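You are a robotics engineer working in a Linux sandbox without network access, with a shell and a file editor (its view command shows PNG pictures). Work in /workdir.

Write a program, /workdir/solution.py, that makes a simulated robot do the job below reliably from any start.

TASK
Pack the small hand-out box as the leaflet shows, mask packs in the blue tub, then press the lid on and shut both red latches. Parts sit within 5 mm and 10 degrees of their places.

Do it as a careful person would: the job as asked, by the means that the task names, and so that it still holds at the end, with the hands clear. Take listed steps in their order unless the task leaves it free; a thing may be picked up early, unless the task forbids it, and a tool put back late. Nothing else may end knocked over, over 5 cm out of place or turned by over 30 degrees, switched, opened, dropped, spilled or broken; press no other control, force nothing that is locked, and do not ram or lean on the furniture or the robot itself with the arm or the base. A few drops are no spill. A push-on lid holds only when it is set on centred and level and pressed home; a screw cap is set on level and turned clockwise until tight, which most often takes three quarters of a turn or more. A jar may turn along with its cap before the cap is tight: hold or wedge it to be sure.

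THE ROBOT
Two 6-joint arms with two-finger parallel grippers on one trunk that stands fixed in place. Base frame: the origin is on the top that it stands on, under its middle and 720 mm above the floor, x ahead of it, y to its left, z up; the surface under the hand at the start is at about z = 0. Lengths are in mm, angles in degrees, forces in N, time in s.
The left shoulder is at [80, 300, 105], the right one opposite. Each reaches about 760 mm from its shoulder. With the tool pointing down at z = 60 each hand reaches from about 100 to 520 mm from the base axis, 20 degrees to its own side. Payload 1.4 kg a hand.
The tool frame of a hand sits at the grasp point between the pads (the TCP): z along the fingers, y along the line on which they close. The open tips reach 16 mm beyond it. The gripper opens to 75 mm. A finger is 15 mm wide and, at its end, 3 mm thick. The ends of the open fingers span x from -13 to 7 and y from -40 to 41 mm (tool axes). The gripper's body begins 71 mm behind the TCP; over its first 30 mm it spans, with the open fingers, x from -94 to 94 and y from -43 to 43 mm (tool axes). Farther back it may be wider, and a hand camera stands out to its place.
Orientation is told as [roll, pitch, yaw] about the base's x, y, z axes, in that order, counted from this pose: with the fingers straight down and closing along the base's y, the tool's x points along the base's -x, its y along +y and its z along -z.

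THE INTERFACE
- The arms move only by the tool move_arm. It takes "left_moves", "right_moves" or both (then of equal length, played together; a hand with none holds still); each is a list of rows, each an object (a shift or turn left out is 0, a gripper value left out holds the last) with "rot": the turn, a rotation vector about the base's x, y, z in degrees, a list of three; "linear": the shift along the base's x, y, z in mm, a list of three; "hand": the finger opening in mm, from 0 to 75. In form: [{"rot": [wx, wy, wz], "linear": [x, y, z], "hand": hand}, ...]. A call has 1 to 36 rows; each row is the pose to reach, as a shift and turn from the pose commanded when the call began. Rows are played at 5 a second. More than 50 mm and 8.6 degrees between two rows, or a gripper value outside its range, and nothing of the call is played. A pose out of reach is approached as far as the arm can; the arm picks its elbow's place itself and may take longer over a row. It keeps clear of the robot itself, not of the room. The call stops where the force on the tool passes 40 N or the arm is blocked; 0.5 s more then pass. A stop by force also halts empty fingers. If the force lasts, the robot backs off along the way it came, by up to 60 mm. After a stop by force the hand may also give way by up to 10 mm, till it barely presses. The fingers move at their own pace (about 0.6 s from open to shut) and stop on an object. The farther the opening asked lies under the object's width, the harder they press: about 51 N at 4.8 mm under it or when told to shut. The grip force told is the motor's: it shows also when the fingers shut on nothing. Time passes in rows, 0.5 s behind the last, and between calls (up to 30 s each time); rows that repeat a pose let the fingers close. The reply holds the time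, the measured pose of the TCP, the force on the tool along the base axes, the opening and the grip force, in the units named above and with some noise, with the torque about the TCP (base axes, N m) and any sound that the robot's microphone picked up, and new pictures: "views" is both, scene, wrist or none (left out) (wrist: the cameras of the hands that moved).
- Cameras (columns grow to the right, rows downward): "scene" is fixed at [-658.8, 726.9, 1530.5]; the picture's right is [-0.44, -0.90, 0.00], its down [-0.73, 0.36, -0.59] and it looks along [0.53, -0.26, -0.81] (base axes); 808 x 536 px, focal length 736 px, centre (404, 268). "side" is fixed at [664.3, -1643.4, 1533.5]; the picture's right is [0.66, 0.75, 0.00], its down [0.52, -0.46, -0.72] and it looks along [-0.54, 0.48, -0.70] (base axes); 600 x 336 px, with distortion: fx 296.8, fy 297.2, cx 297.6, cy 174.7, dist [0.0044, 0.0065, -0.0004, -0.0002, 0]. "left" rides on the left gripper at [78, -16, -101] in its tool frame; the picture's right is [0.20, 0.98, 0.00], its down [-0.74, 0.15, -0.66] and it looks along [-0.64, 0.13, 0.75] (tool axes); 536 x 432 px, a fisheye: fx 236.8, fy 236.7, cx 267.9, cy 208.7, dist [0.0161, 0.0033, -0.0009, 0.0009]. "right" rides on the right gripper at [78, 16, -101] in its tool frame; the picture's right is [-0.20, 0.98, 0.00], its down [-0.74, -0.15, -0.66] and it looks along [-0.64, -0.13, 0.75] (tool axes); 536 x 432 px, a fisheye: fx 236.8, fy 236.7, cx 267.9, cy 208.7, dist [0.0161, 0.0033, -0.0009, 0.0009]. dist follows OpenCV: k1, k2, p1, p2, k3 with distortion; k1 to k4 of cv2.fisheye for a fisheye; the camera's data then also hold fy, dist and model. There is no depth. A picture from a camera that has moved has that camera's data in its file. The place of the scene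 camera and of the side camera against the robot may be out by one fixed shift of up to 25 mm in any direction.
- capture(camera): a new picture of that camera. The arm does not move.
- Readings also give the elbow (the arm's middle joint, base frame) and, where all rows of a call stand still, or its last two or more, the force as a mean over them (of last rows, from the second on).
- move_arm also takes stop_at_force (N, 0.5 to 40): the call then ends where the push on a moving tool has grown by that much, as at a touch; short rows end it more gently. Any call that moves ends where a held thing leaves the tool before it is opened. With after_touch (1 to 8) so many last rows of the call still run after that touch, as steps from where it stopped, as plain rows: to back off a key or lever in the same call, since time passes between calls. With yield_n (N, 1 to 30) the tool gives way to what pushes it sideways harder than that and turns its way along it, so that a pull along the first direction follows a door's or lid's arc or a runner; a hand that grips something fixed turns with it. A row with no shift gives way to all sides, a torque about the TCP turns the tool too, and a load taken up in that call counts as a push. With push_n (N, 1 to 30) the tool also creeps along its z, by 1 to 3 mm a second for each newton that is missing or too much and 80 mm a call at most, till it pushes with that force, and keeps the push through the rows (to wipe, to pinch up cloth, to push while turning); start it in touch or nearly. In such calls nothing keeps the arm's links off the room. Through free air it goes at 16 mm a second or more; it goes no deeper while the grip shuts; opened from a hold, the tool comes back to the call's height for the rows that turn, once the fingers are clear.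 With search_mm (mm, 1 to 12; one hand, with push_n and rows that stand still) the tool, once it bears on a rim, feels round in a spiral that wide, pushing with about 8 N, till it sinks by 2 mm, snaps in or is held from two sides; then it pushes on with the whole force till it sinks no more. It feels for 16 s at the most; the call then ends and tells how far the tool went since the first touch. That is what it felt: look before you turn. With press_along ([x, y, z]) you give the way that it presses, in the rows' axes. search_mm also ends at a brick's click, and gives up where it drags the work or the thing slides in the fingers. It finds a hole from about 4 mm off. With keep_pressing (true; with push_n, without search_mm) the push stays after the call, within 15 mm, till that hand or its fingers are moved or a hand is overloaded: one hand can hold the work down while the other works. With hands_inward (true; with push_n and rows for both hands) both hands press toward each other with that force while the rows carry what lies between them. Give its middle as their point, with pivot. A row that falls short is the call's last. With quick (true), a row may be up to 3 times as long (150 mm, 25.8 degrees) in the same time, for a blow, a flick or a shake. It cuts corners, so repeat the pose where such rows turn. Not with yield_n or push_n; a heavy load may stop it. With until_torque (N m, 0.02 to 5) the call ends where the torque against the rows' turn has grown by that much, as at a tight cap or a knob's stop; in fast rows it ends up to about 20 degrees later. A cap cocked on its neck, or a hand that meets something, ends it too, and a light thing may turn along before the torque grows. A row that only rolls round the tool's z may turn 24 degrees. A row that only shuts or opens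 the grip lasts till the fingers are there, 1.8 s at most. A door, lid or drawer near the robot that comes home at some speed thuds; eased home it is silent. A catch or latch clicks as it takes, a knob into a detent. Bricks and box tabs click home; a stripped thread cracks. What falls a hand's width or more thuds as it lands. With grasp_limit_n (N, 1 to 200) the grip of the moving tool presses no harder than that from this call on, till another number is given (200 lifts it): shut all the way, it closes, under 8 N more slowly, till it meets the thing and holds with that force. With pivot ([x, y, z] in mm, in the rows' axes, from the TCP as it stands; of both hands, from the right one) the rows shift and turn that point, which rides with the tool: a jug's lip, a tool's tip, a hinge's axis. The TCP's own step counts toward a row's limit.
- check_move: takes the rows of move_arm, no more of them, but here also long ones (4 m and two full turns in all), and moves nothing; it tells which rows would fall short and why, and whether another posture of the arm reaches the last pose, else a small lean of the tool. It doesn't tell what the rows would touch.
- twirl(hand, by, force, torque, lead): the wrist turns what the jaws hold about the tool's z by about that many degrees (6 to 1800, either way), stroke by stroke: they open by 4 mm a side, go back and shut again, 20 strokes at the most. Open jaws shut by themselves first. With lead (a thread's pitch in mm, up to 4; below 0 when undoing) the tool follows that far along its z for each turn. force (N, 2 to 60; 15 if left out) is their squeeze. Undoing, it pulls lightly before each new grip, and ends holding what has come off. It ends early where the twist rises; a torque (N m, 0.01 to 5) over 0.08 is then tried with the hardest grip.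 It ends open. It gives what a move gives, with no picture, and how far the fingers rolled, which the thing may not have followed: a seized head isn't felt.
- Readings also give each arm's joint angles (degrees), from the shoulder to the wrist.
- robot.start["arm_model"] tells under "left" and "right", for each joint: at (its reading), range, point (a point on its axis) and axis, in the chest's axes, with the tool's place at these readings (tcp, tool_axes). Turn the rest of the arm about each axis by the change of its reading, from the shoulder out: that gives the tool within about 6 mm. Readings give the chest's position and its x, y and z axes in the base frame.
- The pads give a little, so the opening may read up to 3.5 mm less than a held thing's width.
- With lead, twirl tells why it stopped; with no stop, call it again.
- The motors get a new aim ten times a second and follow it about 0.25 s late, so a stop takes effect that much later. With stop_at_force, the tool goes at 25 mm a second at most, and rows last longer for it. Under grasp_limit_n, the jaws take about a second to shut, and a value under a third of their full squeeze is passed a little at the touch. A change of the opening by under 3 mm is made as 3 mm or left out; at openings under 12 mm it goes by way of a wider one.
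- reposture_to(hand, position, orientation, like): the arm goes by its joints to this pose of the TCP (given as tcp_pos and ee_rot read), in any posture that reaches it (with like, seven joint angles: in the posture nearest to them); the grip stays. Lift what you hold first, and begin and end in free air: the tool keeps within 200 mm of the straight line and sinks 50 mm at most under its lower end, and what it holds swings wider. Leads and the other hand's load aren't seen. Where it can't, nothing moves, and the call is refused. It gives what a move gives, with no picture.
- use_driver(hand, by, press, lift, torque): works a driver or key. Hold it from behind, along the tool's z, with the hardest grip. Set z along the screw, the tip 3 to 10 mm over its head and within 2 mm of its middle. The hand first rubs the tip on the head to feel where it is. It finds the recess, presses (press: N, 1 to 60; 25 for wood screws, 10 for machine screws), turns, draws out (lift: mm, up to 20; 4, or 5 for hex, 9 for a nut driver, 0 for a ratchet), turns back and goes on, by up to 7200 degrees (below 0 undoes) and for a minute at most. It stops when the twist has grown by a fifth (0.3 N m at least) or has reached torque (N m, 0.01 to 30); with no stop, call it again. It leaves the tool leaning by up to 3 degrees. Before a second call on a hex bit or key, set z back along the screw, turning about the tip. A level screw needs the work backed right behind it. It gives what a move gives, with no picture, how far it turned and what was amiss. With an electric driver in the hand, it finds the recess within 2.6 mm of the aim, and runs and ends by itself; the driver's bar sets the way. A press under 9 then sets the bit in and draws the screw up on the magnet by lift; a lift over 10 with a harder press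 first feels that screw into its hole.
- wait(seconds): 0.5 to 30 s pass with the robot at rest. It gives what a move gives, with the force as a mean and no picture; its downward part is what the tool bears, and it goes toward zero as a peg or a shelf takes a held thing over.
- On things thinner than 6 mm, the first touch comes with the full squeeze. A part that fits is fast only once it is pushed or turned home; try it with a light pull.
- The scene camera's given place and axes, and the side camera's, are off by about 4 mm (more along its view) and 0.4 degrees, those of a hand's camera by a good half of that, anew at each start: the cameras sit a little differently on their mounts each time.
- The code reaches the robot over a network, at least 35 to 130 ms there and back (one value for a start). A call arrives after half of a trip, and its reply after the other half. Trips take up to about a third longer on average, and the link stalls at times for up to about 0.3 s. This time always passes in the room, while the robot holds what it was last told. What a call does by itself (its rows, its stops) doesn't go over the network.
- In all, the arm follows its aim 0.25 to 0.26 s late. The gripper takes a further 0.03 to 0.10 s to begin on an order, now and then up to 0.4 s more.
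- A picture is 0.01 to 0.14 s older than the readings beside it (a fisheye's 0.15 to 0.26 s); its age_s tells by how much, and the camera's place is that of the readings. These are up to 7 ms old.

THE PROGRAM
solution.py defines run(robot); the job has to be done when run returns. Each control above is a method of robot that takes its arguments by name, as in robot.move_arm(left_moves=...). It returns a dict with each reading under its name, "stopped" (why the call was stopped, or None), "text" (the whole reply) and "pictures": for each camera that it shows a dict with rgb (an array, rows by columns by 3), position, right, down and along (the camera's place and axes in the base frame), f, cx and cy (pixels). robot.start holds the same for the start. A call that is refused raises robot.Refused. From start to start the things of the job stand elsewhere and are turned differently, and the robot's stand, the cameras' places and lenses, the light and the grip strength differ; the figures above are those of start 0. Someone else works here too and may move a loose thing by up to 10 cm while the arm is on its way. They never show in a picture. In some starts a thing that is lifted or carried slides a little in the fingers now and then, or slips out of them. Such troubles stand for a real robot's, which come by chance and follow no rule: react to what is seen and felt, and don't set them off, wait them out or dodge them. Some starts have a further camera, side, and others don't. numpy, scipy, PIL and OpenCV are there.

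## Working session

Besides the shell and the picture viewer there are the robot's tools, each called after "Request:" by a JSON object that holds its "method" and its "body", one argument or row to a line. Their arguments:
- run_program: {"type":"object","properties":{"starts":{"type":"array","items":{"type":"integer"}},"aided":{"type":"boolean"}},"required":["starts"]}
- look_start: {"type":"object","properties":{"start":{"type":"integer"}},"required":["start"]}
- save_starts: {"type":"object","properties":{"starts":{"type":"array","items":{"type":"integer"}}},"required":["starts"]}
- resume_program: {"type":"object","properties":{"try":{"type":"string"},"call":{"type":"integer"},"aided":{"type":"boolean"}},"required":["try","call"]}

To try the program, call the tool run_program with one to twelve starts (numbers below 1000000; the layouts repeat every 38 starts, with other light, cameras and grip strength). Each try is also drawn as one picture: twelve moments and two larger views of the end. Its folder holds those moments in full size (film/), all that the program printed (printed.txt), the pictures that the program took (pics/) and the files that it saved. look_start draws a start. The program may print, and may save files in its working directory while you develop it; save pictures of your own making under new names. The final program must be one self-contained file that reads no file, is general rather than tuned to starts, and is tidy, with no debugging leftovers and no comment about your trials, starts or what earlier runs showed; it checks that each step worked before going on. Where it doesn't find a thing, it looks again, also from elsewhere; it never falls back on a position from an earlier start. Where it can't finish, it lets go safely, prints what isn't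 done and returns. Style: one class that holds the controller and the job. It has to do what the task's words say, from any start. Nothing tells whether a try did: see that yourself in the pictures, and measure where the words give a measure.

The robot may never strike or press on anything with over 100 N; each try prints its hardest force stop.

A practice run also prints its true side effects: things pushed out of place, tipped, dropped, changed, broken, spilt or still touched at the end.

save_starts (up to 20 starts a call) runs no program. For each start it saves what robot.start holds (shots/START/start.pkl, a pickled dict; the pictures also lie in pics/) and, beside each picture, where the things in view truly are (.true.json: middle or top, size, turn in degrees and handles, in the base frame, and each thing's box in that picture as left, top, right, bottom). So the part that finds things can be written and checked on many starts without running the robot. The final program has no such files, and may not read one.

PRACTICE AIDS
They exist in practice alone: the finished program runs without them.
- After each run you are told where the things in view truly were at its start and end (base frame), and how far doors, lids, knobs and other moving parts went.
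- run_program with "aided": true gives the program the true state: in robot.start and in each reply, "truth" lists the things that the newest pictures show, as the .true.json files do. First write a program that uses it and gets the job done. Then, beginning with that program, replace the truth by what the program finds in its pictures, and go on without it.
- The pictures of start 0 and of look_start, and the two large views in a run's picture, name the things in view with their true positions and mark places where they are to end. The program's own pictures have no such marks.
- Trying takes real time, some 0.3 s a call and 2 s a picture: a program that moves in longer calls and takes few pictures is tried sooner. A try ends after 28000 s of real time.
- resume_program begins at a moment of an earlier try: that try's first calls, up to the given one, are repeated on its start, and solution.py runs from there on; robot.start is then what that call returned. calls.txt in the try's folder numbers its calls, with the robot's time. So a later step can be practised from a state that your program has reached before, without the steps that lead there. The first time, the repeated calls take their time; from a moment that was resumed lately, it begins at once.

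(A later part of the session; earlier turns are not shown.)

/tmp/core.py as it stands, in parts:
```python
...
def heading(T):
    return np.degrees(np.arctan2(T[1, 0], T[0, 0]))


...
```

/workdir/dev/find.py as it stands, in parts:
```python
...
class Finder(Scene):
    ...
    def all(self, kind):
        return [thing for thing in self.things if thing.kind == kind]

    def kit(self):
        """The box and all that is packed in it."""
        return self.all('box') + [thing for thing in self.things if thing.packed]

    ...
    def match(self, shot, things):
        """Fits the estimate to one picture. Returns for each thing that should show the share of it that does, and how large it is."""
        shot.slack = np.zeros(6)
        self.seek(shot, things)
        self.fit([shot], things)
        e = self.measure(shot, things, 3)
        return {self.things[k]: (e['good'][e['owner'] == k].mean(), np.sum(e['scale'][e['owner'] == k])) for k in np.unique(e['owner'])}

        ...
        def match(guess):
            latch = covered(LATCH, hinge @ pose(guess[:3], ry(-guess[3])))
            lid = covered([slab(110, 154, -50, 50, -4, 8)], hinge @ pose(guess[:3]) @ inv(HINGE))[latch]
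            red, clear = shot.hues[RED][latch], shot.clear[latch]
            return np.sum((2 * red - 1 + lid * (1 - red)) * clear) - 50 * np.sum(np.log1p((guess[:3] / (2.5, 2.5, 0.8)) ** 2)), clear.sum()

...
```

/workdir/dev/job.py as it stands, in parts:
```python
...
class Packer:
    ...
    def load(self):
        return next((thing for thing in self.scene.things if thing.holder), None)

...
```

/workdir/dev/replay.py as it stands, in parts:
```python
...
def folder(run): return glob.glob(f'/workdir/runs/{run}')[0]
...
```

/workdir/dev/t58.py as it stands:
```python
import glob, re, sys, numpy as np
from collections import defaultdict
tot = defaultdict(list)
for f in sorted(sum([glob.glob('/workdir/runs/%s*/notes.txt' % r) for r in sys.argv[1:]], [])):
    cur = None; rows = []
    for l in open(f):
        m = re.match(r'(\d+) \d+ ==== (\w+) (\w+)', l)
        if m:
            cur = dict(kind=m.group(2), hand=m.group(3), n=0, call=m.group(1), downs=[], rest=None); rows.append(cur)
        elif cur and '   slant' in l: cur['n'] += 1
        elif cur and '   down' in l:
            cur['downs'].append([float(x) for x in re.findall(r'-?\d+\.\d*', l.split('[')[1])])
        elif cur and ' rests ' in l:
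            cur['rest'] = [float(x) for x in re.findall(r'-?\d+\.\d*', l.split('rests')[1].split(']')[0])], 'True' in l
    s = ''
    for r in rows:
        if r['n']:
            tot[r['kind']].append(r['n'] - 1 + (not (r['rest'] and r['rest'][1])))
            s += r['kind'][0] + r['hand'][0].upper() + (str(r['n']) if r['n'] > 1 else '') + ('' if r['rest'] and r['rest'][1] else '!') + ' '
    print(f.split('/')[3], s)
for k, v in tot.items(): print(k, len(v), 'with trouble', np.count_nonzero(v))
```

Request:
{"method": "run_program", "body": {
  "starts": [122,123,124,125,126,127,128,129]
}}

```text
start 122: the program ran to its end; ended at 934 s after 312 calls; force stops 0; side effects: none; picture: runs/036_start122/film.png
truly, at the start (base frame, mm): hand-out box middle [301.0, 111.0, 38.0], turned -93.0 degrees; mask tub middle [655.0, 198.0, 22.0], turned 84.0 degrees; face mask pack middle [269.0, 326.0, 28.0], turned 18.0 degrees; pocket wipes pack middle [213.0, -113.0, 28.0], turned 35.0 degrees; pocket gel bottle middle [413.0, -286.0, 33.0], turned -153.0 degrees; face mask pack middle [208.0, 395.0, 28.0], turned 176.0 degrees; pocket wipes pack middle [317.0, -219.0, 28.0], turned 122.0 degrees; pocket gel bottle middle [521.0, 57.0, 33.0], turned 19.0 degrees; face mask pack middle [203.0, 447.0, 28.0], turned 6.0 degrees; pocket wipes pack middle [516.0, -82.0, 28.0], turned -98.0 degrees; pocket gel bottle middle [429.0, -437.0, 33.0], turned 7.0 degrees; face mask pack middle [399.0, 455.0, 28.0], turned -170.0 degrees; pocket wipes pack middle [276.0, -336.0, 28.0], turned -15.0 degrees; pocket gel bottle middle [362.0, -318.0, 33.0], turned 28.0 degrees; face mask pack middle [338.0, 577.0, 28.0], turned -163.0 degrees; pocket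 wipes pack middle [467.0, -347.0, 28.0], turned -98.0 degrees
truly, at the end (base frame, mm): hand-out box middle [299.0, 108.0, 38.0], turned -93.0 degrees; mask tub middle [303.0, 188.0, 26.0], turned 87.0 degrees; face mask pack middle [370.0, 185.0, 36.0], turned -93.0 degrees; pocket wipes pack middle [262.0, 75.0, 32.0], turned 87.0 degrees; pocket gel bottle middle [258.0, 8.0, 37.0], turned -80.0 degrees; face mask pack middle [302.0, 186.0, 36.0], turned 87.0 degrees; pocket wipes pack middle [330.0, 70.0, 32.0], turned -94.0 degrees; pocket gel bottle middle [360.0, 0.0, 37.0], turned -51.0 degrees; face mask pack middle [269.0, 189.0, 36.0], turned -93.0 degrees; pocket wipes pack middle [364.0, 69.0, 32.0], turned -93.0 degrees; pocket gel bottle middle [293.0, 6.0, 37.0], turned 109.0 degrees; face mask pack middle [336.0, 184.0, 36.0], turned 87.0 degrees; pocket wipes pack middle [296.0, 73.0, 32.0], turned 87.0 degrees; pocket gel bottle middle [224.0, 7.0, 37.0], turned 118.0 degrees; face mask pack middle [234.0, 192.0, 36.0], turned 87.0 degrees; pocket wipes pack middle [230.0, 76.0, 32.0], turned -94.0 degrees
Setback: a wipes slipped out of the fingers
The box is packed and shut.

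start 123: the program ran to its end; ended at 1018 s after 338 calls; force stops 0; side effects: none; picture: runs/036_start123/film.png
truly, at the start (base frame, mm): hand-out box middle [238.0, 1.0, 38.0], turned 178.0 degrees; mask tub middle [541.0, 95.0, 22.0], turned -81.0 degrees; face mask pack middle [239.0, 509.0, 28.0], turned -164.0 degrees; pocket wipes pack middle [436.0, -236.0, 28.0], turned -163.0 degrees; pocket gel bottle middle [417.0, -148.0, 33.0], turned -113.0 degrees; face mask pack middle [193.0, 188.0, 28.0], turned -60.0 degrees; pocket wipes pack middle [262.0, -447.0, 28.0], turned -24.0 degrees; pocket gel bottle middle [508.0, -17.0, 33.0], turned 87.0 degrees; face mask pack middle [350.0, 245.0, 28.0], turned -163.0 degrees; pocket wipes pack middle [440.0, -433.0, 28.0], turned 70.0 degrees; pocket gel bottle middle [525.0, -400.0, 33.0], turned 156.0 degrees; face mask pack middle [305.0, 371.0, 28.0], turned -12.0 degrees; pocket wipes pack middle [380.0, -341.0, 28.0], turned -170.0 degrees; pocket gel bottle middle [498.0, -168.0, 33.0], turned -3.0 degrees; face mask pack middle [322.0, 426.0, 28.0], turned 12.0 degrees; pocket wipes pack middle [515.0, -315.0, 28.0], turned -37.0 degrees
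truly, at the end (base frame, mm): hand-out box middle [241.0, 0.0, 38.0], turned 177.0 degrees; mask tub middle [321.0, -7.0, 26.0], turned -3.0 degrees; face mask pack middle [318.0, -40.0, 36.0], turned 177.0 degrees; pocket wipes pack middle [212.0, 35.0, 32.0], turned 177.0 degrees; pocket gel bottle middle [135.0, -29.0, 37.0], turned -54.0 degrees; face mask pack middle [316.0, -76.0, 36.0], turned 177.0 degrees; pocket wipes pack middle [208.0, -32.0, 32.0], turned -3.0 degrees; pocket gel bottle middle [142.0, 74.0, 37.0], turned 139.0 degrees; face mask pack middle [321.0, -8.0, 36.0], turned 177.0 degrees; pocket wipes pack middle [206.0, -67.0, 32.0], turned 177.0 degrees; pocket gel bottle middle [139.0, 40.0, 37.0], turned -111.0 degrees; face mask pack middle [326.0, 61.0, 36.0], turned -3.0 degrees; pocket wipes pack middle [208.0, 1.0, 32.0], turned 177.0 degrees; pocket gel bottle middle [138.0, 6.0, 37.0], turned 70.0 degrees; face mask pack middle [323.0, 26.0, 36.0], turned -4.0 degrees; pocket wipes pack middle [213.0, 69.0, 32.0], turned -3.0 degrees
Setback: the tub is not where it was
Setback: a wipes slipped out of the fingers
The box is packed and shut.

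start 124: the program ran to its end; ended at 1052 s after 355 calls; force stops 0; side effects: none; picture: runs/036_start124/film.png
truly, at the start (base frame, mm): hand-out box middle [282.0, 183.0, 38.0], turned -96.0 degrees; mask tub middle [539.0, 280.0, 22.0], turned -12.0 degrees; face mask pack middle [330.0, 425.0, 28.0], turned 55.0 degrees; pocket wipes pack middle [191.0, -30.0, 28.0], turned 166.0 degrees; pocket gel bottle middle [487.0, 98.0, 33.0], turned -96.0 degrees; face mask pack middle [160.0, 410.0, 28.0], turned -18.0 degrees; pocket wipes pack middle [438.0, -82.0, 28.0], turned 87.0 degrees; pocket gel bottle middle [190.0, -209.0, 33.0], turned -116.0 degrees; face mask pack middle [246.0, 499.0, 28.0], turned 88.0 degrees; pocket wipes pack middle [374.0, -313.0, 28.0], turned 102.0 degrees; pocket gel bottle middle [184.0, -270.0, 33.0], turned -74.0 degrees; face mask pack middle [234.0, 625.0, 28.0], turned 173.0 degrees; pocket wipes pack middle [496.0, -220.0, 28.0], turned -49.0 degrees; pocket gel bottle middle [202.0, -108.0, 33.0], turned 30.0 degrees; face mask pack middle [361.0, 630.0, 28.0], turned 38.0 degrees; pocket wipes pack middle [322.0, -93.0, 28.0], turned -4.0 degrees
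truly, at the end (base frame, mm): hand-out box middle [279.0, 173.0, 38.0], turned -96.0 degrees; mask tub middle [284.0, 252.0, 26.0], turned 84.0 degrees; face mask pack middle [317.0, 248.0, 36.0], turned -95.0 degrees; pocket wipes pack middle [241.0, 143.0, 32.0], turned 84.0 degrees; pocket gel bottle middle [336.0, 62.0, 37.0], turned -171.0 degrees; face mask pack middle [249.0, 256.0, 36.0], turned -96.0 degrees; pocket wipes pack middle [209.0, 145.0, 32.0], turned 84.0 degrees; pocket gel bottle middle [302.0, 67.0, 37.0], turned -16.0 degrees; face mask pack middle [283.0, 251.0, 36.0], turned -96.0 degrees; pocket wipes pack middle [343.0, 135.0, 32.0], turned 84.0 degrees; pocket gel bottle middle [201.0, 76.0, 37.0], turned -58.0 degrees; face mask pack middle [352.0, 246.0, 36.0], turned 85.0 degrees; pocket wipes pack middle [309.0, 135.0, 32.0], turned 84.0 degrees; pocket gel bottle middle [235.0, 73.0, 37.0], turned 9.0 degrees; face mask pack middle [216.0, 260.0, 36.0], turned -96.0 degrees; pocket wipes pack middle [275.0, 138.0, 32.0], turned 84.0 degrees
Setback: a wipes would not go in
The box is packed and shut.

start 125: the program ran to its end; ended at 897 s after 303 calls; force stops 0; side effects: none; picture: runs/036_start125/film.png
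truly, at the start (base frame, mm): hand-out box middle [288.0, 146.0, 38.0], turned -85.0 degrees; mask tub middle [529.0, 270.0, 22.0], turned 11.0 degrees; face mask pack middle [167.0, 421.0, 28.0], turned 9.0 degrees; pocket wipes pack middle [394.0, -347.0, 28.0], turned -31.0 degrees; pocket gel bottle middle [530.0, 27.0, 33.0], turned -65.0 degrees; face mask pack middle [338.0, 735.0, 28.0], turned -160.0 degrees; pocket wipes pack middle [384.0, -107.0, 28.0], turned -20.0 degrees; pocket gel bottle middle [413.0, -187.0, 33.0], turned 84.0 degrees; face mask pack middle [240.0, 552.0, 28.0], turned 4.0 degrees; pocket wipes pack middle [148.0, -209.0, 28.0], turned -60.0 degrees; pocket gel bottle middle [478.0, 95.0, 33.0], turned -179.0 degrees; face mask pack middle [302.0, 601.0, 28.0], turned -7.0 degrees; pocket wipes pack middle [333.0, -209.0, 28.0], turned -178.0 degrees; pocket gel bottle middle [532.0, 86.0, 33.0], turned -97.0 degrees; face mask pack middle [312.0, 667.0, 28.0], turned 7.0 degrees; pocket wipes pack middle [504.0, -211.0, 28.0], turned 64.0 degrees
truly, at the end (base frame, mm): hand-out box middle [288.0, 142.0, 38.0], turned -85.0 degrees; mask tub middle [279.0, 223.0, 26.0], turned 94.0 degrees; face mask pack middle [278.0, 224.0, 36.0], turned -86.0 degrees; pocket wipes pack middle [223.0, 101.0, 32.0], turned 94.0 degrees; pocket gel bottle middle [365.0, 45.0, 37.0], turned -101.0 degrees; face mask pack middle [211.0, 218.0, 36.0], turned 94.0 degrees; pocket wipes pack middle [290.0, 107.0, 32.0], turned 95.0 degrees; pocket gel bottle middle [228.0, 33.0, 37.0], turned 162.0 degrees; face mask pack middle [244.0, 219.0, 36.0], turned -86.0 degrees; pocket wipes pack middle [324.0, 114.0, 32.0], turned -85.0 degrees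; pocket gel bottle middle [296.0, 38.0, 37.0], turned 125.0 degrees; face mask pack middle [312.0, 226.0, 36.0], turned -86.0 degrees; pocket wipes pack middle [256.0, 105.0, 32.0], turned -85.0 degrees; pocket gel bottle middle [330.0, 43.0, 37.0], turned -160.0 degrees; face mask pack middle [346.0, 227.0, 36.0], turned -86.0 degrees; pocket wipes pack middle [357.0, 114.0, 32.0], turned 95.0 degrees
The box is packed and shut.

start 126: the program ran to its end; ended at 999 s after 341 calls; force stops 0; side effects: none; picture: runs/036_start126/film.png
truly, at the start (base frame, mm): hand-out box middle [295.0, 112.0, 38.0], turned -80.0 degrees; mask tub middle [628.0, 137.0, 22.0], turned 126.0 degrees; face mask pack middle [482.0, 173.0, 28.0], turned 101.0 degrees; pocket wipes pack middle [161.0, -257.0, 28.0], turned 126.0 degrees; pocket gel bottle middle [504.0, -296.0, 33.0], turned -6.0 degrees; face mask pack middle [383.0, 624.0, 28.0], turned 70.0 degrees; pocket wipes pack middle [380.0, -153.0, 28.0], turned 67.0 degrees; pocket gel bottle middle [337.0, -340.0, 33.0], turned -8.0 degrees; face mask pack middle [281.0, 365.0, 28.0], turned 175.0 degrees; pocket wipes pack middle [487.0, -197.0, 28.0], turned -55.0 degrees; pocket gel bottle middle [472.0, 33.0, 33.0], turned -121.0 degrees; face mask pack middle [413.0, 427.0, 28.0], turned -75.0 degrees; pocket wipes pack middle [266.0, -154.0, 28.0], turned 71.0 degrees; pocket gel bottle middle [243.0, -324.0, 33.0], turned -110.0 degrees; face mask pack middle [264.0, 438.0, 28.0], turned -35.0 degrees; pocket wipes pack middle [399.0, -435.0, 28.0], turned 49.0 degrees
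truly, at the end (base frame, mm): hand-out box middle [295.0, 111.0, 38.0], turned -80.0 degrees; mask tub middle [280.0, 191.0, 26.0], turned -81.0 degrees; face mask pack middle [346.0, 202.0, 36.0], turned 99.0 degrees; pocket wipes pack middle [366.0, 92.0, 32.0], turned 100.0 degrees; pocket gel bottle middle [345.0, 17.0, 37.0], turned 93.0 degrees; face mask pack middle [313.0, 194.0, 36.0], turned -81.0 degrees; pocket wipes pack middle [300.0, 76.0, 32.0], turned 100.0 degrees; pocket gel bottle middle [312.0, 11.0, 37.0], turned 94.0 degrees; face mask pack middle [246.0, 184.0, 36.0], turned 99.0 degrees; pocket wipes pack middle [333.0, 82.0, 32.0], turned 100.0 degrees; pocket gel bottle middle [378.0, 20.0, 37.0], turned -172.0 degrees; face mask pack middle [211.0, 180.0, 36.0], turned 99.0 degrees; pocket wipes pack middle [266.0, 71.0, 32.0], turned 99.0 degrees; pocket gel bottle middle [244.0, -1.0, 37.0], turned 44.0 degrees; face mask pack middle [280.0, 190.0, 36.0], turned -81.0 degrees; pocket wipes pack middle [232.0, 65.0, 32.0], turned 100.0 degrees
The box is packed and shut.

start 127: the program ran to its end; ended at 1097 s after 364 calls; force stops 0; side effects: none; picture: runs/036_start127/film.png
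truly, at the start (base frame, mm): hand-out box middle [308.0, 212.0, 38.0], turned -87.0 degrees; mask tub middle [575.0, 204.0, 22.0], turned -64.0 degrees; face mask pack middle [206.0, 437.0, 28.0], turned 37.0 degrees; pocket wipes pack middle [445.0, -231.0, 28.0], turned 80.0 degrees; pocket gel bottle middle [503.0, -243.0, 33.0], turned 159.0 degrees; face mask pack middle [371.0, 435.0, 28.0], turned 20.0 degrees; pocket wipes pack middle [494.0, 48.0, 28.0], turned 27.0 degrees; pocket gel bottle middle [191.0, -135.0, 33.0], turned 170.0 degrees; face mask pack middle [288.0, 672.0, 28.0], turned -10.0 degrees; pocket wipes pack middle [327.0, -113.0, 28.0], turned 12.0 degrees; pocket gel bottle middle [369.0, -327.0, 33.0], turned -33.0 degrees; face mask pack middle [216.0, 566.0, 28.0], turned 27.0 degrees; pocket wipes pack middle [164.0, -217.0, 28.0], turned -123.0 degrees; pocket gel bottle middle [509.0, -44.0, 33.0], turned 66.0 degrees; face mask pack middle [373.0, 709.0, 28.0], turned 93.0 degrees; pocket wipes pack middle [430.0, -78.0, 28.0], turned 86.0 degrees
truly, at the end (base frame, mm): hand-out box middle [307.0, 212.0, 38.0], turned -87.0 degrees; mask tub middle [302.0, 290.0, 26.0], turned -86.0 degrees; face mask pack middle [302.0, 288.0, 36.0], turned -86.0 degrees; pocket wipes pack middle [376.0, 183.0, 32.0], turned -87.0 degrees; pocket gel bottle middle [346.0, 110.0, 37.0], turned -120.0 degrees; face mask pack middle [268.0, 286.0, 36.0], turned -87.0 degrees; pocket wipes pack middle [309.0, 180.0, 32.0], turned -87.0 degrees; pocket gel bottle middle [279.0, 108.0, 37.0], turned 149.0 degrees; face mask pack middle [370.0, 294.0, 36.0], turned -86.0 degrees; pocket wipes pack middle [275.0, 174.0, 32.0], turned 93.0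 degrees; pocket gel bottle middle [245.0, 105.0, 37.0], turned 58.0 degrees; face mask pack middle [337.0, 291.0, 36.0], turned -86.0 degrees; pocket wipes pack middle [343.0, 179.0, 32.0], turned -87.0 degrees; pocket gel bottle middle [380.0, 114.0, 37.0], turned 119.0 degrees; face mask pack middle [233.0, 287.0, 36.0], turned -86.0 degrees; pocket wipes pack middle [242.0, 174.0, 32.0], turned 93.0 degrees
Setback: a mask slipped out of the fingers
Setback: a mask would not go in
Setback: a wipes would not go in
The box is packed and shut.

start 128: the program ran to its end; ended at 982 s after 338 calls; force stops 0; side effects: none; picture: runs/036_start128/film.png
truly, at the start (base frame, mm): hand-out box middle [352.0, 302.0, 38.0], turned -90.0 degrees; mask tub middle [581.0, 392.0, 22.0], turned -84.0 degrees; face mask pack middle [200.0, 795.0, 28.0], turned -8.0 degrees; pocket wipes pack middle [292.0, 3.0, 28.0], turned 74.0 degrees; pocket gel bottle middle [496.0, -78.0, 33.0], turned 121.0 degrees; face mask pack middle [375.0, 587.0, 28.0], turned 86.0 degrees; pocket wipes pack middle [490.0, 135.0, 28.0], turned 92.0 degrees; pocket gel bottle middle [415.0, 89.0, 33.0], turned -3.0 degrees; face mask pack middle [133.0, 487.0, 28.0], turned -90.0 degrees; pocket wipes pack middle [329.0, -242.0, 28.0], turned 19.0 degrees; pocket gel bottle middle [450.0, -227.0, 33.0], turned 126.0 degrees; face mask pack middle [145.0, 683.0, 28.0], turned -63.0 degrees; pocket wipes pack middle [404.0, -134.0, 28.0], turned 12.0 degrees; pocket gel bottle middle [547.0, 123.0, 33.0], turned 114.0 degrees; face mask pack middle [341.0, 836.0, 28.0], turned 15.0 degrees; pocket wipes pack middle [516.0, 14.0, 28.0], turned -127.0 degrees
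truly, at the end (base frame, mm): hand-out box middle [351.0, 302.0, 38.0], turned -89.0 degrees; mask tub middle [348.0, 383.0, 26.0], turned -90.0 degrees; face mask pack middle [281.0, 382.0, 36.0], turned 90.0 degrees; pocket wipes pack middle [317.0, 270.0, 32.0], turned 91.0 degrees; pocket gel bottle middle [387.0, 201.0, 37.0], turned 170.0 degrees; face mask pack middle [382.0, 384.0, 36.0], turned 91.0 degrees; pocket wipes pack middle [351.0, 271.0, 32.0], turned 91.0 degrees; pocket gel bottle middle [318.0, 198.0, 37.0], turned -59.0 degrees; face mask pack middle [313.0, 384.0, 36.0], turned -90.0 degrees; pocket wipes pack middle [420.0, 272.0, 32.0], turned -89.0 degrees; pocket gel bottle middle [285.0, 199.0, 37.0], turned -173.0 degrees; face mask pack middle [348.0, 385.0, 36.0], turned -89.0 degrees; pocket wipes pack middle [282.0, 270.0, 32.0], turned 91.0 degrees; pocket gel bottle middle [354.0, 200.0, 37.0], turned 117.0 degrees; face mask pack middle [417.0, 383.0, 36.0], turned 91.0 degrees; pocket wipes pack middle [385.0, 271.0, 32.0], turned -89.0 degrees
Setback: the box is not where it was
The box is packed and shut.

start 129: the program ran to its end; ended at 1043 s after 348 calls; force stops 0; side effects: none; picture: runs/036_start129/film.png
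truly, at the start (base frame, mm): hand-out box middle [297.0, 171.0, 38.0], turned -94.0 degrees; mask tub middle [585.0, 365.0, 22.0], turned 94.0 degrees; face mask pack middle [205.0, 659.0, 28.0], turned 15.0 degrees; pocket wipes pack middle [218.0, -106.0, 28.0], turned -140.0 degrees; pocket gel bottle middle [147.0, -239.0, 33.0], turned 61.0 degrees; face mask pack middle [349.0, 447.0, 28.0], turned -8.0 degrees; pocket wipes pack middle [488.0, -2.0, 28.0], turned -127.0 degrees; pocket gel bottle middle [571.0, 165.0, 33.0], turned 147.0 degrees; face mask pack middle [232.0, 402.0, 28.0], turned -44.0 degrees; pocket wipes pack middle [331.0, -163.0, 28.0], turned 8.0 degrees; pocket gel bottle middle [491.0, 138.0, 33.0], turned 81.0 degrees; face mask pack middle [380.0, 391.0, 28.0], turned -8.0 degrees; pocket wipes pack middle [227.0, -357.0, 28.0], turned 174.0 degrees; pocket gel bottle middle [326.0, -97.0, 33.0], turned -84.0 degrees; face mask pack middle [255.0, 573.0, 28.0], turned 121.0 degrees; pocket wipes pack middle [344.0, -337.0, 28.0], turned 32.0 degrees
truly, at the end (base frame, mm): hand-out box middle [357.0, 125.0, 38.0], turned -93.0 degrees; mask tub middle [360.0, 206.0, 26.0], turned 85.0 degrees; face mask pack middle [428.0, 201.0, 36.0], turned -95.0 degrees; pocket wipes pack middle [321.0, 95.0, 32.0], turned -93.0 degrees; pocket gel bottle middle [419.0, 18.0, 37.0], turned 120.0 degrees; face mask pack middle [326.0, 207.0, 36.0], turned -95.0 degrees; pocket wipes pack middle [389.0, 92.0, 32.0], turned 87.0 degrees; pocket gel bottle middle [385.0, 20.0, 37.0], turned 149.0 degrees; face mask pack middle [292.0, 211.0, 36.0], turned -95.0 degrees; pocket wipes pack middle [354.0, 91.0, 32.0], turned 87.0 degrees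; pocket gel bottle middle [351.0, 21.0, 37.0], turned -8.0 degrees; face mask pack middle [359.0, 204.0, 36.0], turned -95.0 degrees; pocket wipes pack middle [423.0, 90.0, 32.0], turned -93.0 degrees; pocket gel bottle middle [318.0, 25.0, 37.0], turned -115.0 degrees; face mask pack middle [393.0, 201.0, 36.0], turned -95.0 degrees; pocket wipes pack middle [286.0, 94.0, 32.0], turned 87.0 degrees
Setback: a wipes would not go in
The box is packed and shut.
```

```bash
cd /workdir/dev; python3 t58.py 036; cd /workdir/runs; grep -n -B12 -A14 "box is not" 036_start128/notes.txt | grep -v "stops so far" | cut -c1-150; echo; grep -n -E "TEXT" 036_start12*/notes.txt | grep -v -E "click|snap|stops so far|changed by as much" | cut -c1-220
```

```text
036_start122 tL mL mL mL mL mL wR wR wR wR wR! wR bR bR bR bR bL 
036_start123 tR mL mL mL mL mR wR! wR wR wR wR wR bR bR bR bR bR 
036_start124 tL mL mL mL mL mL wL wR wR wR wR4! wL bL bR bR bL bR 
036_start125 tL mL mL mL mL mL wR wR3 wR wL wR bR bR bL bL bL 
036_start126 tL mL mL mL mL mL wR wR2 wR2 wR wL bR bR bR bR bL 
036_start127 tL mL! mL mL mL mL mL! mL wR wR wL wL wR! wL bL bR bR bR bR 
036_start128 tL2 mL mL mL mL mL wL wL wL wL wL bL bL bR bL bL 
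036_start129 tL mL mL mL mL mL wL wR2! wL wR2 wL wL bL bR bL bL bL 
tub 8 with trouble 1
mask 42 with trouble 2
wipes 45 with trouble 9
bottle 40 with trouble 0
1-19 66 survey 1055 ('box', [361.0, 303.0], -90) ('tub', [592.0, 392.0], 95) ('lid', [608.0, 638.0], 175) ('mask', [158.0, 688.0], 116) ('mask', [387.
2-19 66 ==== tub left 7.2 lean 0 at [ 54. -54.  37.] [592.1 391.8] -> [-79.   0.   4.] 
3-21 88 look [-0.1 -0.2 -0.1  0.  -0.1 -0.1] bo0.27/82 li0.90/225 LOST
4:21 88 SETBACK the box is not where it was
5-23 97 ==== tub left 9.1 lean 0 at [ 54. -72.  37.] [593.1 388.5] -> [-79.   0.   4.] 
6-24 103 look [ 0.1 -0.1 -0.1  0.   0.   0. ] bo0.70/122 li0.91/227 
7-25 106 look [-0.  -0.1  0.   0.  -0.  -0. ] bo0.65/124 li0.77/237 
8-25 106    over [ 1.3  1.3  0.1 -0.1 -0.2 -0.1]
9-26 109    line [-1.4 -0.6 -0.1 -0.1 -0.1 -0.3]
10-27 112    at [ 0.2 -0.8  0.4 -0.1  0.2 -0.3]
11-28 114 grip 2.6 24.5
12-28 114    slant 0 0
13-29 118 look [ 0.   0.1  0.1 -0.   0.   0. ] bo0.83/307 tu*0.86/91 
14-29 118    in hand [ 1.4  1.6  4.4 -0.2  1.3 -1.2] 2.6 SLID
15-30 122 look [ 0.1  0.1  0.  -0.   0.   0. ] bo0.74/324 tu*0.82/90 
16-30 122    in hand [-0.4  0.2  0.6 -0.1 -0.4 -0.1] 2.6 
17-30 122    over [ 2.7  1.1 58.4 -0.1 -0.5  0.1]
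18-31 125    line [-0.2 -0.8 -0.7 -0.  -0.3 -0.4]
```

```bash
cd /workdir/dev; cat replay.py; cat lk.py
```

```text
from devrun import *
import glob, sys
def sheet(ims, name='a', cols=2, labels=None):
    ims=[np.ascontiguousarray(i) for i in ims]
    if labels is not None:
        for i,l in zip(ims,labels): cv2.putText(i,str(l),(4,18),0,0.55,(255,255,0),2)
    while len(ims)%cols: ims.append(np.zeros_like(ims[0]))
    cv2.imwrite('/workdir/v/'+name+'.png',np.vstack([np.hstack(ims[i:i+cols]) for i in range(0,len(ims),cols)])[:,:,::-1])
def folder(run): return glob.glob(f'/workdir/runs/{run}')[0]
def log(run):
    out={}; files=sorted(f for f in glob.glob(folder(run)+'/pics/*.png') if os.path.basename(f)[:3]!='000' and ('left' in f or 'right' in f))
    files.sort(key=lambda f:int(os.path.basename(f).split('_')[0]))
    with open(folder(run)+'/log.pkl','rb') as f:
        while True:
            try: n,name,kw,r=pickle.load(f)
            except EOFError: break
            out[n]=(name,kw,r)
    need=[p for n in out for c,p in sorted(out[n][2]['pictures'].items()) if c in SIDE]
    for p,f in zip(need[::-1],files[::-1]): p['file']=f
    return out
def filled(r):
    return dict(r,pictures={c:dict(p,rgb=cv2.imread(p['file'])[:,:,::-1]) for c,p in r['pictures'].items() if 'file' in p})
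LOUD=[]
class Done(Exception): pass
class Fake:
    Refused=KeyError; steps=99
    def __init__(s,run,at,until,looked=None):
        s.L,s.calls,s.until,s.cb=log(run),at,until,looked
    def __getattr__(s,name):
        def call(**kw):
            s.calls+=1
            if s.calls>s.until or s.calls not in s.L: raise Done
            return filled(s.L[s.calls][2])
        return call
    def checkpoint(s,job): pass
    def found(s,job,shots): pass
    def write(s,*w):
        if LOUD: print(*w)
    def looked(s,job,shot):
        if s.cb: s.cb(job,shot)
def job_at(run,call,looked=None,until=None):
    at=max(int(os.path.basename(f)[:-4]) for f in glob.glob(folder(run)+'/ck/*.pkl') if int(os.path.basename(f)[:-4])<=call)
    job=Packer.__new__(Packer); job.__dict__.update(load(folder(run)+'/ck/%03d.pkl'%at),robot=Fake(run,at,until or call,looked))
    return job
def rerun(run,call,until,looked=None):
    job=job_at(run,call,looked,until)
    try: job.run()
    except Done: pass
    return job

_L={}
def snap(run,n):
    """scene as it was when picture n came in, and the shots"""
    if run not in _L: _L[run]=log(run)
    st=load(folder(run)+'/snap/%03d.pkl'%n); r=filled(_L[run][n][2])
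    return st['scene'],[st['scene'].shot(h,r) for h in r['pictures'] if h in SIDE]
from replay import *
run=sys.argv[1]; L=log(run); ims=[]; names=sys.argv[2].split(',')
for n in names:
    f=glob.glob(f'{folder(run)}/look/{int(n):03d}.jpg') if n[0]!='+' else []
    if f: im=cv2.imread(f[0])[:,:,::-1]
    else:
        im=cv2.resize(list(filled(L[int(n)][2])['pictures'].values())[0]['rgb'][:304],None,fx=1.5,fy=1.5,interpolation=cv2.INTER_CUBIC); im=(255*(im/255.)**0.7).astype(np.uint8)
    ims.append(im)
sheet(ims,labels=names)
```

```bash
cd /workdir/dev; python3 lk.py 036_start128 21,24; cat > t59.py <<'EOF'
from replay import *
run=sys.argv[1]
for f in sorted(glob.glob(folder(run)+'/ck/*.pkl')):
    st=load(f); sc=st['scene']
    k=sc.kit() if sc.things else []
    if k: print(os.path.basename(f), k[0].kind, k[0].T[:2,3].round(), round(heading(k[0].T)), end=' | ')
EOF
python3 t59.py 036_start129; echo; cd ../runs; head -30 036_start129/notes.txt | cut -c1-200
```

```text
019.pkl box [365. 127.] -94 | 033.pkl box [365. 127.] -94 | 046.pkl box [364. 127.] -94 | 058.pkl box [364. 127.] -94 | 072.pkl box [365. 127.] -94 | 084.pkl box [364. 127.] -93 | 096.pkl box [364. 127.] -93 | 111.pkl box [363. 127.] -93 | 136.pkl box [364. 129.] -94 | 143.pkl box [365. 128.] -94 | 159.pkl box [365. 127.] -93 | 183.pkl box [364. 129.] -94 | 202.pkl box [364. 128.] -94 | 214.pkl box [364. 129.] -94 | 229.pkl box [365. 128.] -94 | 241.pkl box [364. 129.] -94 | 254.pkl box [364. 129.] -94 | 269.pkl box [366. 129.] -94 | 281.pkl box [364. 126.] -93 | 293.pkl box [365. 127.] -94 | 311.pkl box [365. 128.] -94 | 329.pkl lid [365. 121.] -93 | 347.pkl lid [366. 126.] -93 | 
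19 68 survey 955 ('box', [365.0, 127.0], -94) ('tub', [593.0, 364.0], 95) ('lid', [586.0, 572.0], 3) ('mask', [260.0, 572.0], 121) ('mask', [386.0, 389.0], 172) ('mask', [237.0, 399.0], 136) ('mask', 
19 68 ==== tub left 7.3 lean 0 at [ 54. -72.  37.] [592.6 364.2] -> [-79.   0.   4.] 
21 90 look [-0.1  0.1 -0.1 -0.1 -0.1 -0.1] li0.71/252 
22 94 look [-0.1  0.   0.  -0.  -0.  -0. ] bo0.43/52 li0.68/249 
22 94    over [ 0.5  0.7 -3.7  0.1 -0.1 -0.1]
23 96    line [-3.4 -0.  -2.8  0.1  0.9 -0.2]
24 98    line [ 0.8 -0.4  2.8 -0.  -0.2 -0.2]
25 100    at [-1.1  0.5 -1.5 -0.2  0.1 -0.1]
26 103 grip 2.7 25.0
26 103    slant 0 0
27 107 look [-0.1  0.2  0.2 -0.   0.  -0. ] bo0.82/299 tu*0.90/97 li0.63/152 
27 107    in hand [ 2.4  1.8  5.2 -0.1  1.3 -1.4] 2.5 SLID
28 112 look [ 0.1 -0.  -0.  -0.  -0.   0. ] bo0.68/318 tu*0.88/98 li0.52/148 
28 112    in hand [ 0.3 -0.  -0.  -0.1  0.5  0.1] 2.5 
28 112    over [-1.2  1.1 60.3 -0.1  0.7  0.6]
29 116    line [ 0.  -0.7 -1.6  0.   0.   0.1]
30 118    down 34.0 [-0.   0.2 34.8 -0.  -0.3 -0. ]
31 122 stop stopped in row 14 (left hand): the force on the tool changed by as much as was asked; [-0.5  2.1  3.6  0.6 -0.4 -0. ] [0.2, 0.5, 0.5]
31 122    down -4 [-0.2  2.5  0.7  0.6 -0.4 -0.1]
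33 125 look [-0.  -0.  -0.1 -0.  -0.   0. ] bo0.78/305 li0.66/167 
33 125 rests [-1.8  1.   0.5] 0.9 True ([24], 0.65, 126)
33 125 ==== mask left 1.5 lean 0 at [ 0.  0. 47.] [354.5 445.5] -> [  0. -34.   3.] 
34 130 look [-0.  -0.1 -0.1  0.  -0.   0. ]  
35 133 look [-0.1  0.  -0.   0.  -0.   0. ]  
35 133    over [ 2.3  1.  -0.1  0.2 -0.1  0.1]
36 136    line [ 0.9 -0.4 -0.6  0.1  0.  -0.1]
37 138    at [ 0.6 -0.1  2.6  0.1 -0.2 -0.3]
38 140    at [-0.7 -0.8 -0.9 -0.2 -0.2 -0.1]
39 142 grip 17.2 16.9
39 142    slant 0 0
```

View /workdir/v/a.png

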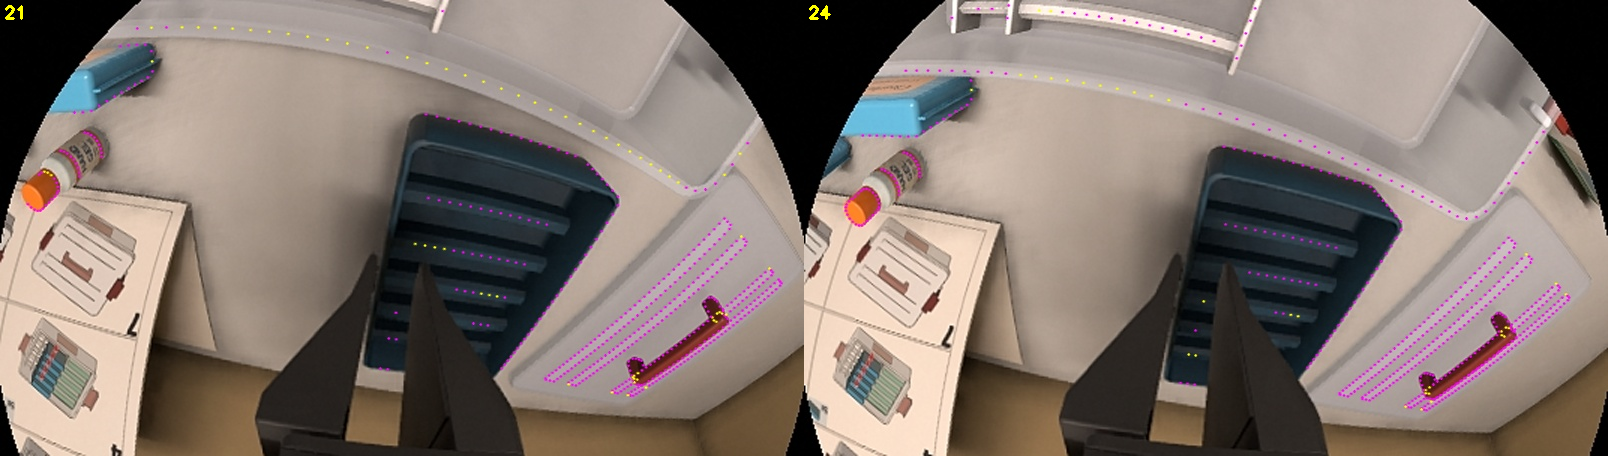

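```bash
cd /workdir/dev; cat > t60.py <<'EOF'
"""each wipes entering, with readings in box axes"""
from replay import *
import re
for f in sorted(sum([glob.glob('/workdir/runs/%s*/notes.txt' % r) for r in sys.argv[2:]], [])):
    run=f.split('/')[3]
    try: sc=load(sorted(glob.glob(folder(run)+'/ck/*.pkl'))[2])['scene']; R=sc.all('box')[0].T[:3,:3]
    except Exception: continue
    kind=None; es=[]
    for l in open(f):
        m = re.match(r'(\d+) \d+ ==== (\w+) (\w+).*', l)
        if m: kind,hand=m.group(2),m.group(3); at=l.split('at [')[1].split()[0] if 'at [' in l else ''; slot=l.split('->')[-1].strip(); continue
        if kind!='wipes': continue
        if '   slant' in l: es.append(dict(call=l.split()[0],hand=hand,at=at,slot=slot,slant=l.split('slant')[1].strip(),v=[],rest=''))
        elif es and ('   down' in l or '   leant' in l):
            v=np.array([float(x) for x in re.findall(r'-?\d+\.\d*', l.split('[')[1])]); v=np.r_[v[:3]@R,v[3:]@R]
            es[-1]['v'].append((l.split()[2][0]+('4' if ' -4 ' in l else ''),v))
        elif es and ' rests ' in l: es[-1]['rest']='ok' if 'True' in l else 'ASKEW'
    for e in es:
        if (e['rest']=='ok') == (sys.argv[1]=='ok') and e['v']:
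            print(run[-3:],e['call'],e['hand'][0],e['at'],e['slot'].split()[-3 if e['slot'].endswith(' ]') else -2],e['slant'],e['rest'],'|',' '.join('%s(%.0f %.1f %.0f p%.0f y%.1f)'%(k,v[0],v[1],v[2],v[4],v[5]) for k,v in e['v'][:4]))
EOF
python3 t60.py bad 032 033 034 035 036; echo; python3 t60.py ok 036 | head -30
```

```text
t64 113 r 0. 0. -1.0 12  | d(-0 -0.5 15 p0 y0.0) l(0 1.1 -3 p0 y0.1) l(-1 0.0 5 p2 y0.9) d4(3 -0.1 16 p1 y0.4)
t65 145 r -17. -68. -1.0 12 ASKEW | d(0 -0.1 16 p0 y-0.2) l(0 0.8 -1 p1 y-0.3) l(2 0.3 6 p2 y0.2) d4(0 -0.4 -2 p-0 y0.4)
t67 143 r 0. 68. -1.0 12  | d(-0 0.1 14 p-0 y0.2) l(-2 -1.9 -3 p0 y-0.4) l(1 -2.0 5 p-2 y0.2) d4(1 -1.8 20 p-2 y0.2)
t69 101 r 0. 34. -1.0 12  | d(1 1.4 17 p0 y0.4) l(-1 -0.5 -2 p-1 y0.0) l(3 -1.5 5 p-2 y0.6) d4(2 -1.6 19 p-2 y0.6)
t71 186 l 0. 34. -1.0 12  | d(0 -0.4 16 p-0 y0.3) l(-1 2.5 -0 p-0 y0.8) l(-2 2.0 0 p-1 y-1.1) d4(-1 2.8 14 p-1 y-1.0)
t73 145 r 0. 68. -1.0 12 ASKEW | d(-1 0.5 14 p0 y-0.3) l(2 -3.6 0 p0 y0.4) l(3 -1.8 3 p1 y-0.8) d4(2 2.3 -0 p-0 y-0.2)
114 159 r -17. 34. -1.0 12  | d(1 -0.1 17 p-1 y0.1) l(1 0.3 -1 p-1 y0.2) l(-5 -1.1 6 p-1 y0.0) d4(-2 -1.4 19 p-1 y0.1)
114 169 r -17. 34. 1.0 8 ASKEW | d(0 0.8 15 p-0 y-0.0) l(9 -2.0 5 p-2 y0.2) l(11 -2.4 4 p-0 y0.3) d4(1 -0.2 1 p-1 y0.0)
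115 173 l 0. 68. -1.0 12  | d(-0 0.0 19 p-1 y0.1) d(2 -0.3 17 p-0 y0.1) l(5 -1.8 2 p-2 y-0.2) l(2 0.1 1 p-2 y0.5)
119 105 r 0. -34. -1.0 12  | d(-0 -0.4 15 p-0 y0.2) l(-3 -0.3 -2 p0 y0.4) l(2 0.7 4 p-2 y-1.4) d4(1 0.8 18 p-2 y-1.1)
119 114 r 0. -34. -1.0 12  | d(1 -0.6 15 p-0 y-0.4) l(-2 -0.0 -2 p0 y0.2) l(-1 1.1 3 p-1 y-1.0) d4(-2 1.5 17 p-1 y-0.6)
119 123 r 0. -34. -1.0 12 ASKEW | d(-1 0.2 13 p0 y-0.0) l(-2 -0.3 -1 p0 y0.2) l(0 -0.6 3 p-2 y-1.1) d4(-1 1.3 14 p-1 y-0.3)
119 144 r 0. -34. -1.0 12  | d(0 -0.1 14 p0 y-0.0) l(-3 0.2 -2 p0 y0.7) l(0 2.7 5 p-3 y-0.9) d4(0 2.9 20 p-3 y-0.8)
119 182 r 0. 34. -1.0 12  | d(0 -1.0 15 p-0 y-0.1) l(-3 0.2 -1 p-0 y0.0) l(1 2.2 3 p-2 y-1.0) d4(1 2.2 18 p-2 y-1.0)
119 219 r -17. 68. -1.0 12 ASKEW | d(1 -0.2 16 p-0 y-0.1) l(-3 0.7 -2 p-0 y-0.1) l(-1 0.0 5 p-2 y-0.9) d4(-10 -0.2 7 p2 y-0.5)
120 130 r 0. -68. -1.0 12  | d(-1 -0.4 16 p0 y-0.1) l(2 0.9 -3 p0 y-0.7) l(-2 0.7 8 p3 y0.7) d4(-3 0.7 23 p3 y0.9)
120 139 r 0. -68. -1.0 12  | d(4 -2.2 13 p-1 y0.2) l(2 -0.2 -1 p0 y-0.2) l(5 2.3 -0 p1 y0.3) d4(4 3.5 13 p0 y0.4)
121 148 r 0. -34. -1.0 12 ASKEW | d(1 -0.4 17 p-0 y-0.2) l(-2 0.1 -3 p-0 y0.0) l(-2 0.0 6 p-1 y0.3) d4(7 -1.7 6 p-2 y0.6)
124 161 r -17. 68. -1.0 12  | d(0 1.2 15 p0 y-0.2) l(-1 1.3 -1 p1 y-0.4) l(4 -0.1 5 p1 y0.1) d4(3 0.4 19 p1 y0.1)
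124 172 r -17. 68. -1.0 12  | d(-0 -0.7 13 p-0 y-0.0) l(-3 0.0 -1 p1 y0.3) l(6 0.5 4 p1 y0.2) d4(5 0.7 19 p1 y0.2)
124 181 r -17. 68. -1.0 12  | d(0 1.2 13 p0 y0.0) l(-3 2.3 1 p1 y-0.1) l(3 0.4 5 p1 y0.1) d4(3 2.3 19 p1 y0.2)
124 193 r -17. 68. -1.0 12 ASKEW | d(-0 -1.0 14 p0 y0.0) l(-1 0.9 1 p1 y-0.1) l(5 0.7 2 p0 y0.1) d4(1 -1.1 18 p0 y0.2)
125 114 r 0. -68. -1.0 12  | d(-0 0.1 15 p0 y0.2) l(1 0.0 -1 p0 y-0.0) l(-1 2.2 5 p2 y0.7) d4(-1 1.7 20 p2 y0.7)
125 123 r 0. -68. -1.0 12  | d(0 -0.2 16 p0 y0.2) l(1 0.5 -4 p0 y0.3) l(-2 2.6 5 p2 y1.0) d4(-0 1.9 19 p2 y0.5)
126 129 r 0. 0. -1.0 12  | d(0 0.2 14 p0 y0.2) l(3 0.0 -1 p-0 y-0.5) l(-2 5.0 5 p2 y1.1) d4(-2 5.3 21 p2 y1.0)
126 153 r 0. -68. -1.0 12  | d(-1 -0.2 16 p0 y-0.3) l(2 0.5 -2 p0 y-0.2) l(-2 1.5 5 p2 y1.2) d4(-0 2.0 19 p2 y1.1)
127 209 r -17. 68. -1.0 8 ASKEW | d(0 0.6 15 p0 y-0.2) l(3 1.2 -2 p-0 y-0.6) l(4 0.3 7 p1 y0.0) d4(2 0.3 21 p1 y0.0)
129 117 r 0. -68. -1.0 12  | d(0 -0.1 15 p0 y0.1) l(2 -0.4 -2 p0 y0.1) l(-3 2.3 5 p2 y0.7) d4(-4 2.0 21 p3 y0.8)
129 126 r 0. -68. -1.0 12 ASKEW | d(1 0.9 14 p0 y-0.2) l(0 0.1 0 p1 y-0.0) l(-4 2.3 4 p3 y1.0) d4(-0 2.0 16 p2 y0.4)
129 165 r 0. -68. -1.0 12  | d(1 0.5 15 p0 y-0.1) l(1 0.9 0 p1 y-0.4) l(-3 -0.7 5 p2 y0.7) d4(-2 -1.2 19 p2 y0.7)
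129 190 l 17. 34. -1.0 12 ASKEW | d(0 -0.9 14 p0 y0.0) l(-1 -0.6 -1 p-0 y0.6) l(-3 1.2 1 p-1 y-1.1) d4(-3 -1.7 -1 p1 y0.3)

122 110 r 0. -34. -1.0 12 ok | d(0 -0.1 15 p0 y0.1) l(2 -0.7 -0 p0 y-0.0) l(2 -1.0 2 p1 y0.5) d4(3 0.1 -1 p-1 y0.1)
122 124 r 0. 0. -1.0 12 ok | d(0 0.5 14 p0 y0.1) l(2 -0.3 -1 p0 y-0.1) l(3 0.5 3 p1 y0.6) d4(2 -0.0 -1 p-0 y0.2)
122 138 r 0. 34. -1.0 12 ok | d(-0 -1.0 18 p0 y0.1) l(1 1.1 -1 p0 y-0.3) l(3 1.1 2 p1 y0.4) d4(2 0.6 -1 p-1 y0.2)
122 152 r 0. -68. -1.0 12 ok | d(0 0.6 15 p0 y-0.2) l(1 0.6 -1 p0 y-0.5) l(2 1.2 2 p1 y0.6) d4(2 -1.4 -2 p-0 y0.3)
122 187 r -17. 68. -1.0 12 ok | d(-1 0.8 17 p1 y-0.1) l(-0 0.8 -1 p0 y-0.1) l(1 0.4 4 p2 y0.7) d4(0 -2.1 -1 p0 y0.4)
123 133 r 0. 34. 1.0 12 ok | d(-1 -0.9 15 p0 y-0.4) l(-1 0.8 -1 p-0 y-0.0) l(-4 0.5 0 p-1 y1.0) d4(-4 -0.1 1 p0 y0.1)
123 147 r 0. 0. 1.0 12 ok | d(1 -0.1 16 p-0 y-0.5) l(-2 1.4 -1 p-1 y-0.1) l(-4 0.2 -2 p-1 y0.9) d4(-1 1.1 -1 p0 y-0.0)
123 161 r 0. -34. 1.0 12 ok | d(-0 0.1 13 p-0 y-0.4) l(-1 -1.9 -0 p-1 y-0.6) l(-3 2.9 -0 p-1 y1.5) d4(-2 0.8 -0 p0 y0.3)
123 175 r 0. 68. 1.0 12 ok | d(-1 -0.9 14 p0 y0.1) l(-2 -0.1 -1 p-0 y-0.1) l(-4 2.0 -0 p-1 y0.7) d4(-4 0.4 1 p0 y0.3)
123 191 r 0. -68. 1.0 12 ok | d(0 -0.9 14 p-0 y-0.2) l(-2 -2.2 0 p-1 y-0.7) l(-3 1.3 -3 p-1 y1.0) d4(-4 1.9 0 p1 y0.1)
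124 101 l 0. -34. -1.0 12 ok | d(-1 0.3 14 p-0 y0.2) l(-1 1.0 -1 p-0 y0.7) l(-4 -1.4 0 p-1 y-0.8) d4(-2 -1.0 -1 p0 y0.1)
124 116 r 0. -0. -1.0 12 ok | d(1 -0.9 14 p-0 y0.1) l(1 1.2 -1 p-0 y-0.2) l(2 0.8 6 p2 y-0.2) d4(2 -0.2 -1 p-0 y0.1)
124 133 r 0. -68. -1.0 12 ok | d(-1 0.1 16 p0 y-0.1) l(1 0.9 -1 p0 y-0.4) l(2 0.2 4 p2 y0.0) d4(2 -0.0 1 p-0 y0.1)
124 147 r 0. 34. -1.0 12 ok | d(-1 -1.6 16 p0 y0.3) l(2 0.8 -1 p0 y0.1) l(3 -0.4 4 p1 y0.2) d4(3 -0.4 -1 p-0 y0.2)
124 215 l 0. 68. -1.0 12 ok | d(1 -0.3 15 p-0 y-0.1) l(-2 1.4 -1 p-0 y0.4) l(-3 -0.0 -0 p-1 y-0.8) d4(-2 -1.0 -1 p0 y0.2)
125 100 r 0. -34. -1.0 12 ok | d(-0 -0.5 15 p0 y0.1) l(1 -0.7 0 p0 y-0.0) l(3 0.9 3 p1 y1.0) d4(2 0.1 -1 p-0 y0.1)
125 132 r 0. -68. -1.0 12 ok | d(-0 -1.9 15 p0 y0.4) l(-1 0.9 -4 p1 y-0.0) l(1 1.4 3 p1 y1.1) d4(4 -0.1 0 p-0 y0.1)
125 147 r 0. 0. -1.0 12 ok | d(-1 0.6 18 p0 y0.1) l(1 0.6 -3 p0 y-0.0) l(3 -0.7 4 p1 y0.5) d4(3 0.4 -2 p-1 y0.5)
125 162 l 0. 34. -1.0 12 ok | d(1 0.3 13 p-0 y-0.2) l(-0 3.1 -1 p-1 y0.2) l(-1 -0.1 2 p-1 y-0.8) d4(-1 -0.8 -1 p-0 y-0.2)
125 178 r -17. 68. -1.0 12 ok | d(-0 0.2 18 p0 y-0.0) l(1 1.3 -2 p0 y-0.5) l(1 1.8 5 p2 y0.2) d4(2 -2.3 -2 p-0 y0.6)
126 115 r 0. -34. -1.0 12 ok | d(0 0.5 12 p0 y0.1) l(0 -0.2 1 p0 y-0.0) l(2 3.0 3 p2 y1.0) d4(2 -1.0 -3 p-0 y0.1)
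126 139 r 0. 0. -1.0 12 ok | d(-0 0.5 16 p0 y-0.2) l(1 0.3 -0 p1 y-0.0) l(2 1.8 3 p1 y1.3) d4(2 -1.7 -0 p-0 y0.2)
126 164 r 0. -68. -1.0 12 ok | d(1 -0.2 14 p-0 y0.1) l(1 1.0 -1 p0 y-0.4) l(3 2.0 1 p1 y0.4) d4(2 -1.1 -1 p-0 y0.4)
126 181 r 0. 34. -1.0 12 ok | d(-1 -1.5 15 p0 y0.4) l(3 -0.2 -0 p0 y-0.5) l(3 4.4 5 p1 y0.4) d4(3 -0.1 -1 p-0 y0.2)
126 197 l -17. 68. -1.0 12 ok | d(1 0.0 15 p-0 y-0.3) l(-1 1.9 -1 p-1 y0.6) l(-2 3.8 2 p-1 y-0.9) d4(-2 -0.9 -2 p0 y-0.0)
127 148 r 0. -34. -1.0 12 ok | d(-2 -0.1 16 p1 y0.3) l(1 1.8 0 p1 y0.2) l(2 -1.5 5 p1 y0.2) d4(2 1.0 -0 p-0 y0.3)
127 162 r 0. -68. -1.0 12 ok | d(-2 1.0 18 p0 y-0.3) l(1 -0.1 -1 p0 y-0.4) l(3 -0.0 4 p2 y0.1) d4(2 -1.3 -0 p-0 y0.4)
127 178 l 0. -0. -1.0 12 ok | d(2 1.0 15 p-0 y-0.3) l(-1 2.6 -0 p-0 y-0.1) l(-3 -1.8 -1 p-1 y-0.8) d4(-3 -0.3 -2 p0 y0.0)
127 193 l 0. 34. -1.0 12 ok | d(-2 -0.0 14 p0 y0.1) l(-3 3.1 -0 p-0 y0.9) l(-4 0.1 0 p-1 y-0.5) d4(-1 -1.0 0 p0 y-0.2)
127 230 l 0. 68. -1.0 12 ok | d(0 0.9 15 p-0 y-0.0) l(-2 0.5 -1 p0 y0.8) l(-3 1.8 1 p-1 y-1.1) d4(-3 -0.2 -2 p1 y0.1)
```

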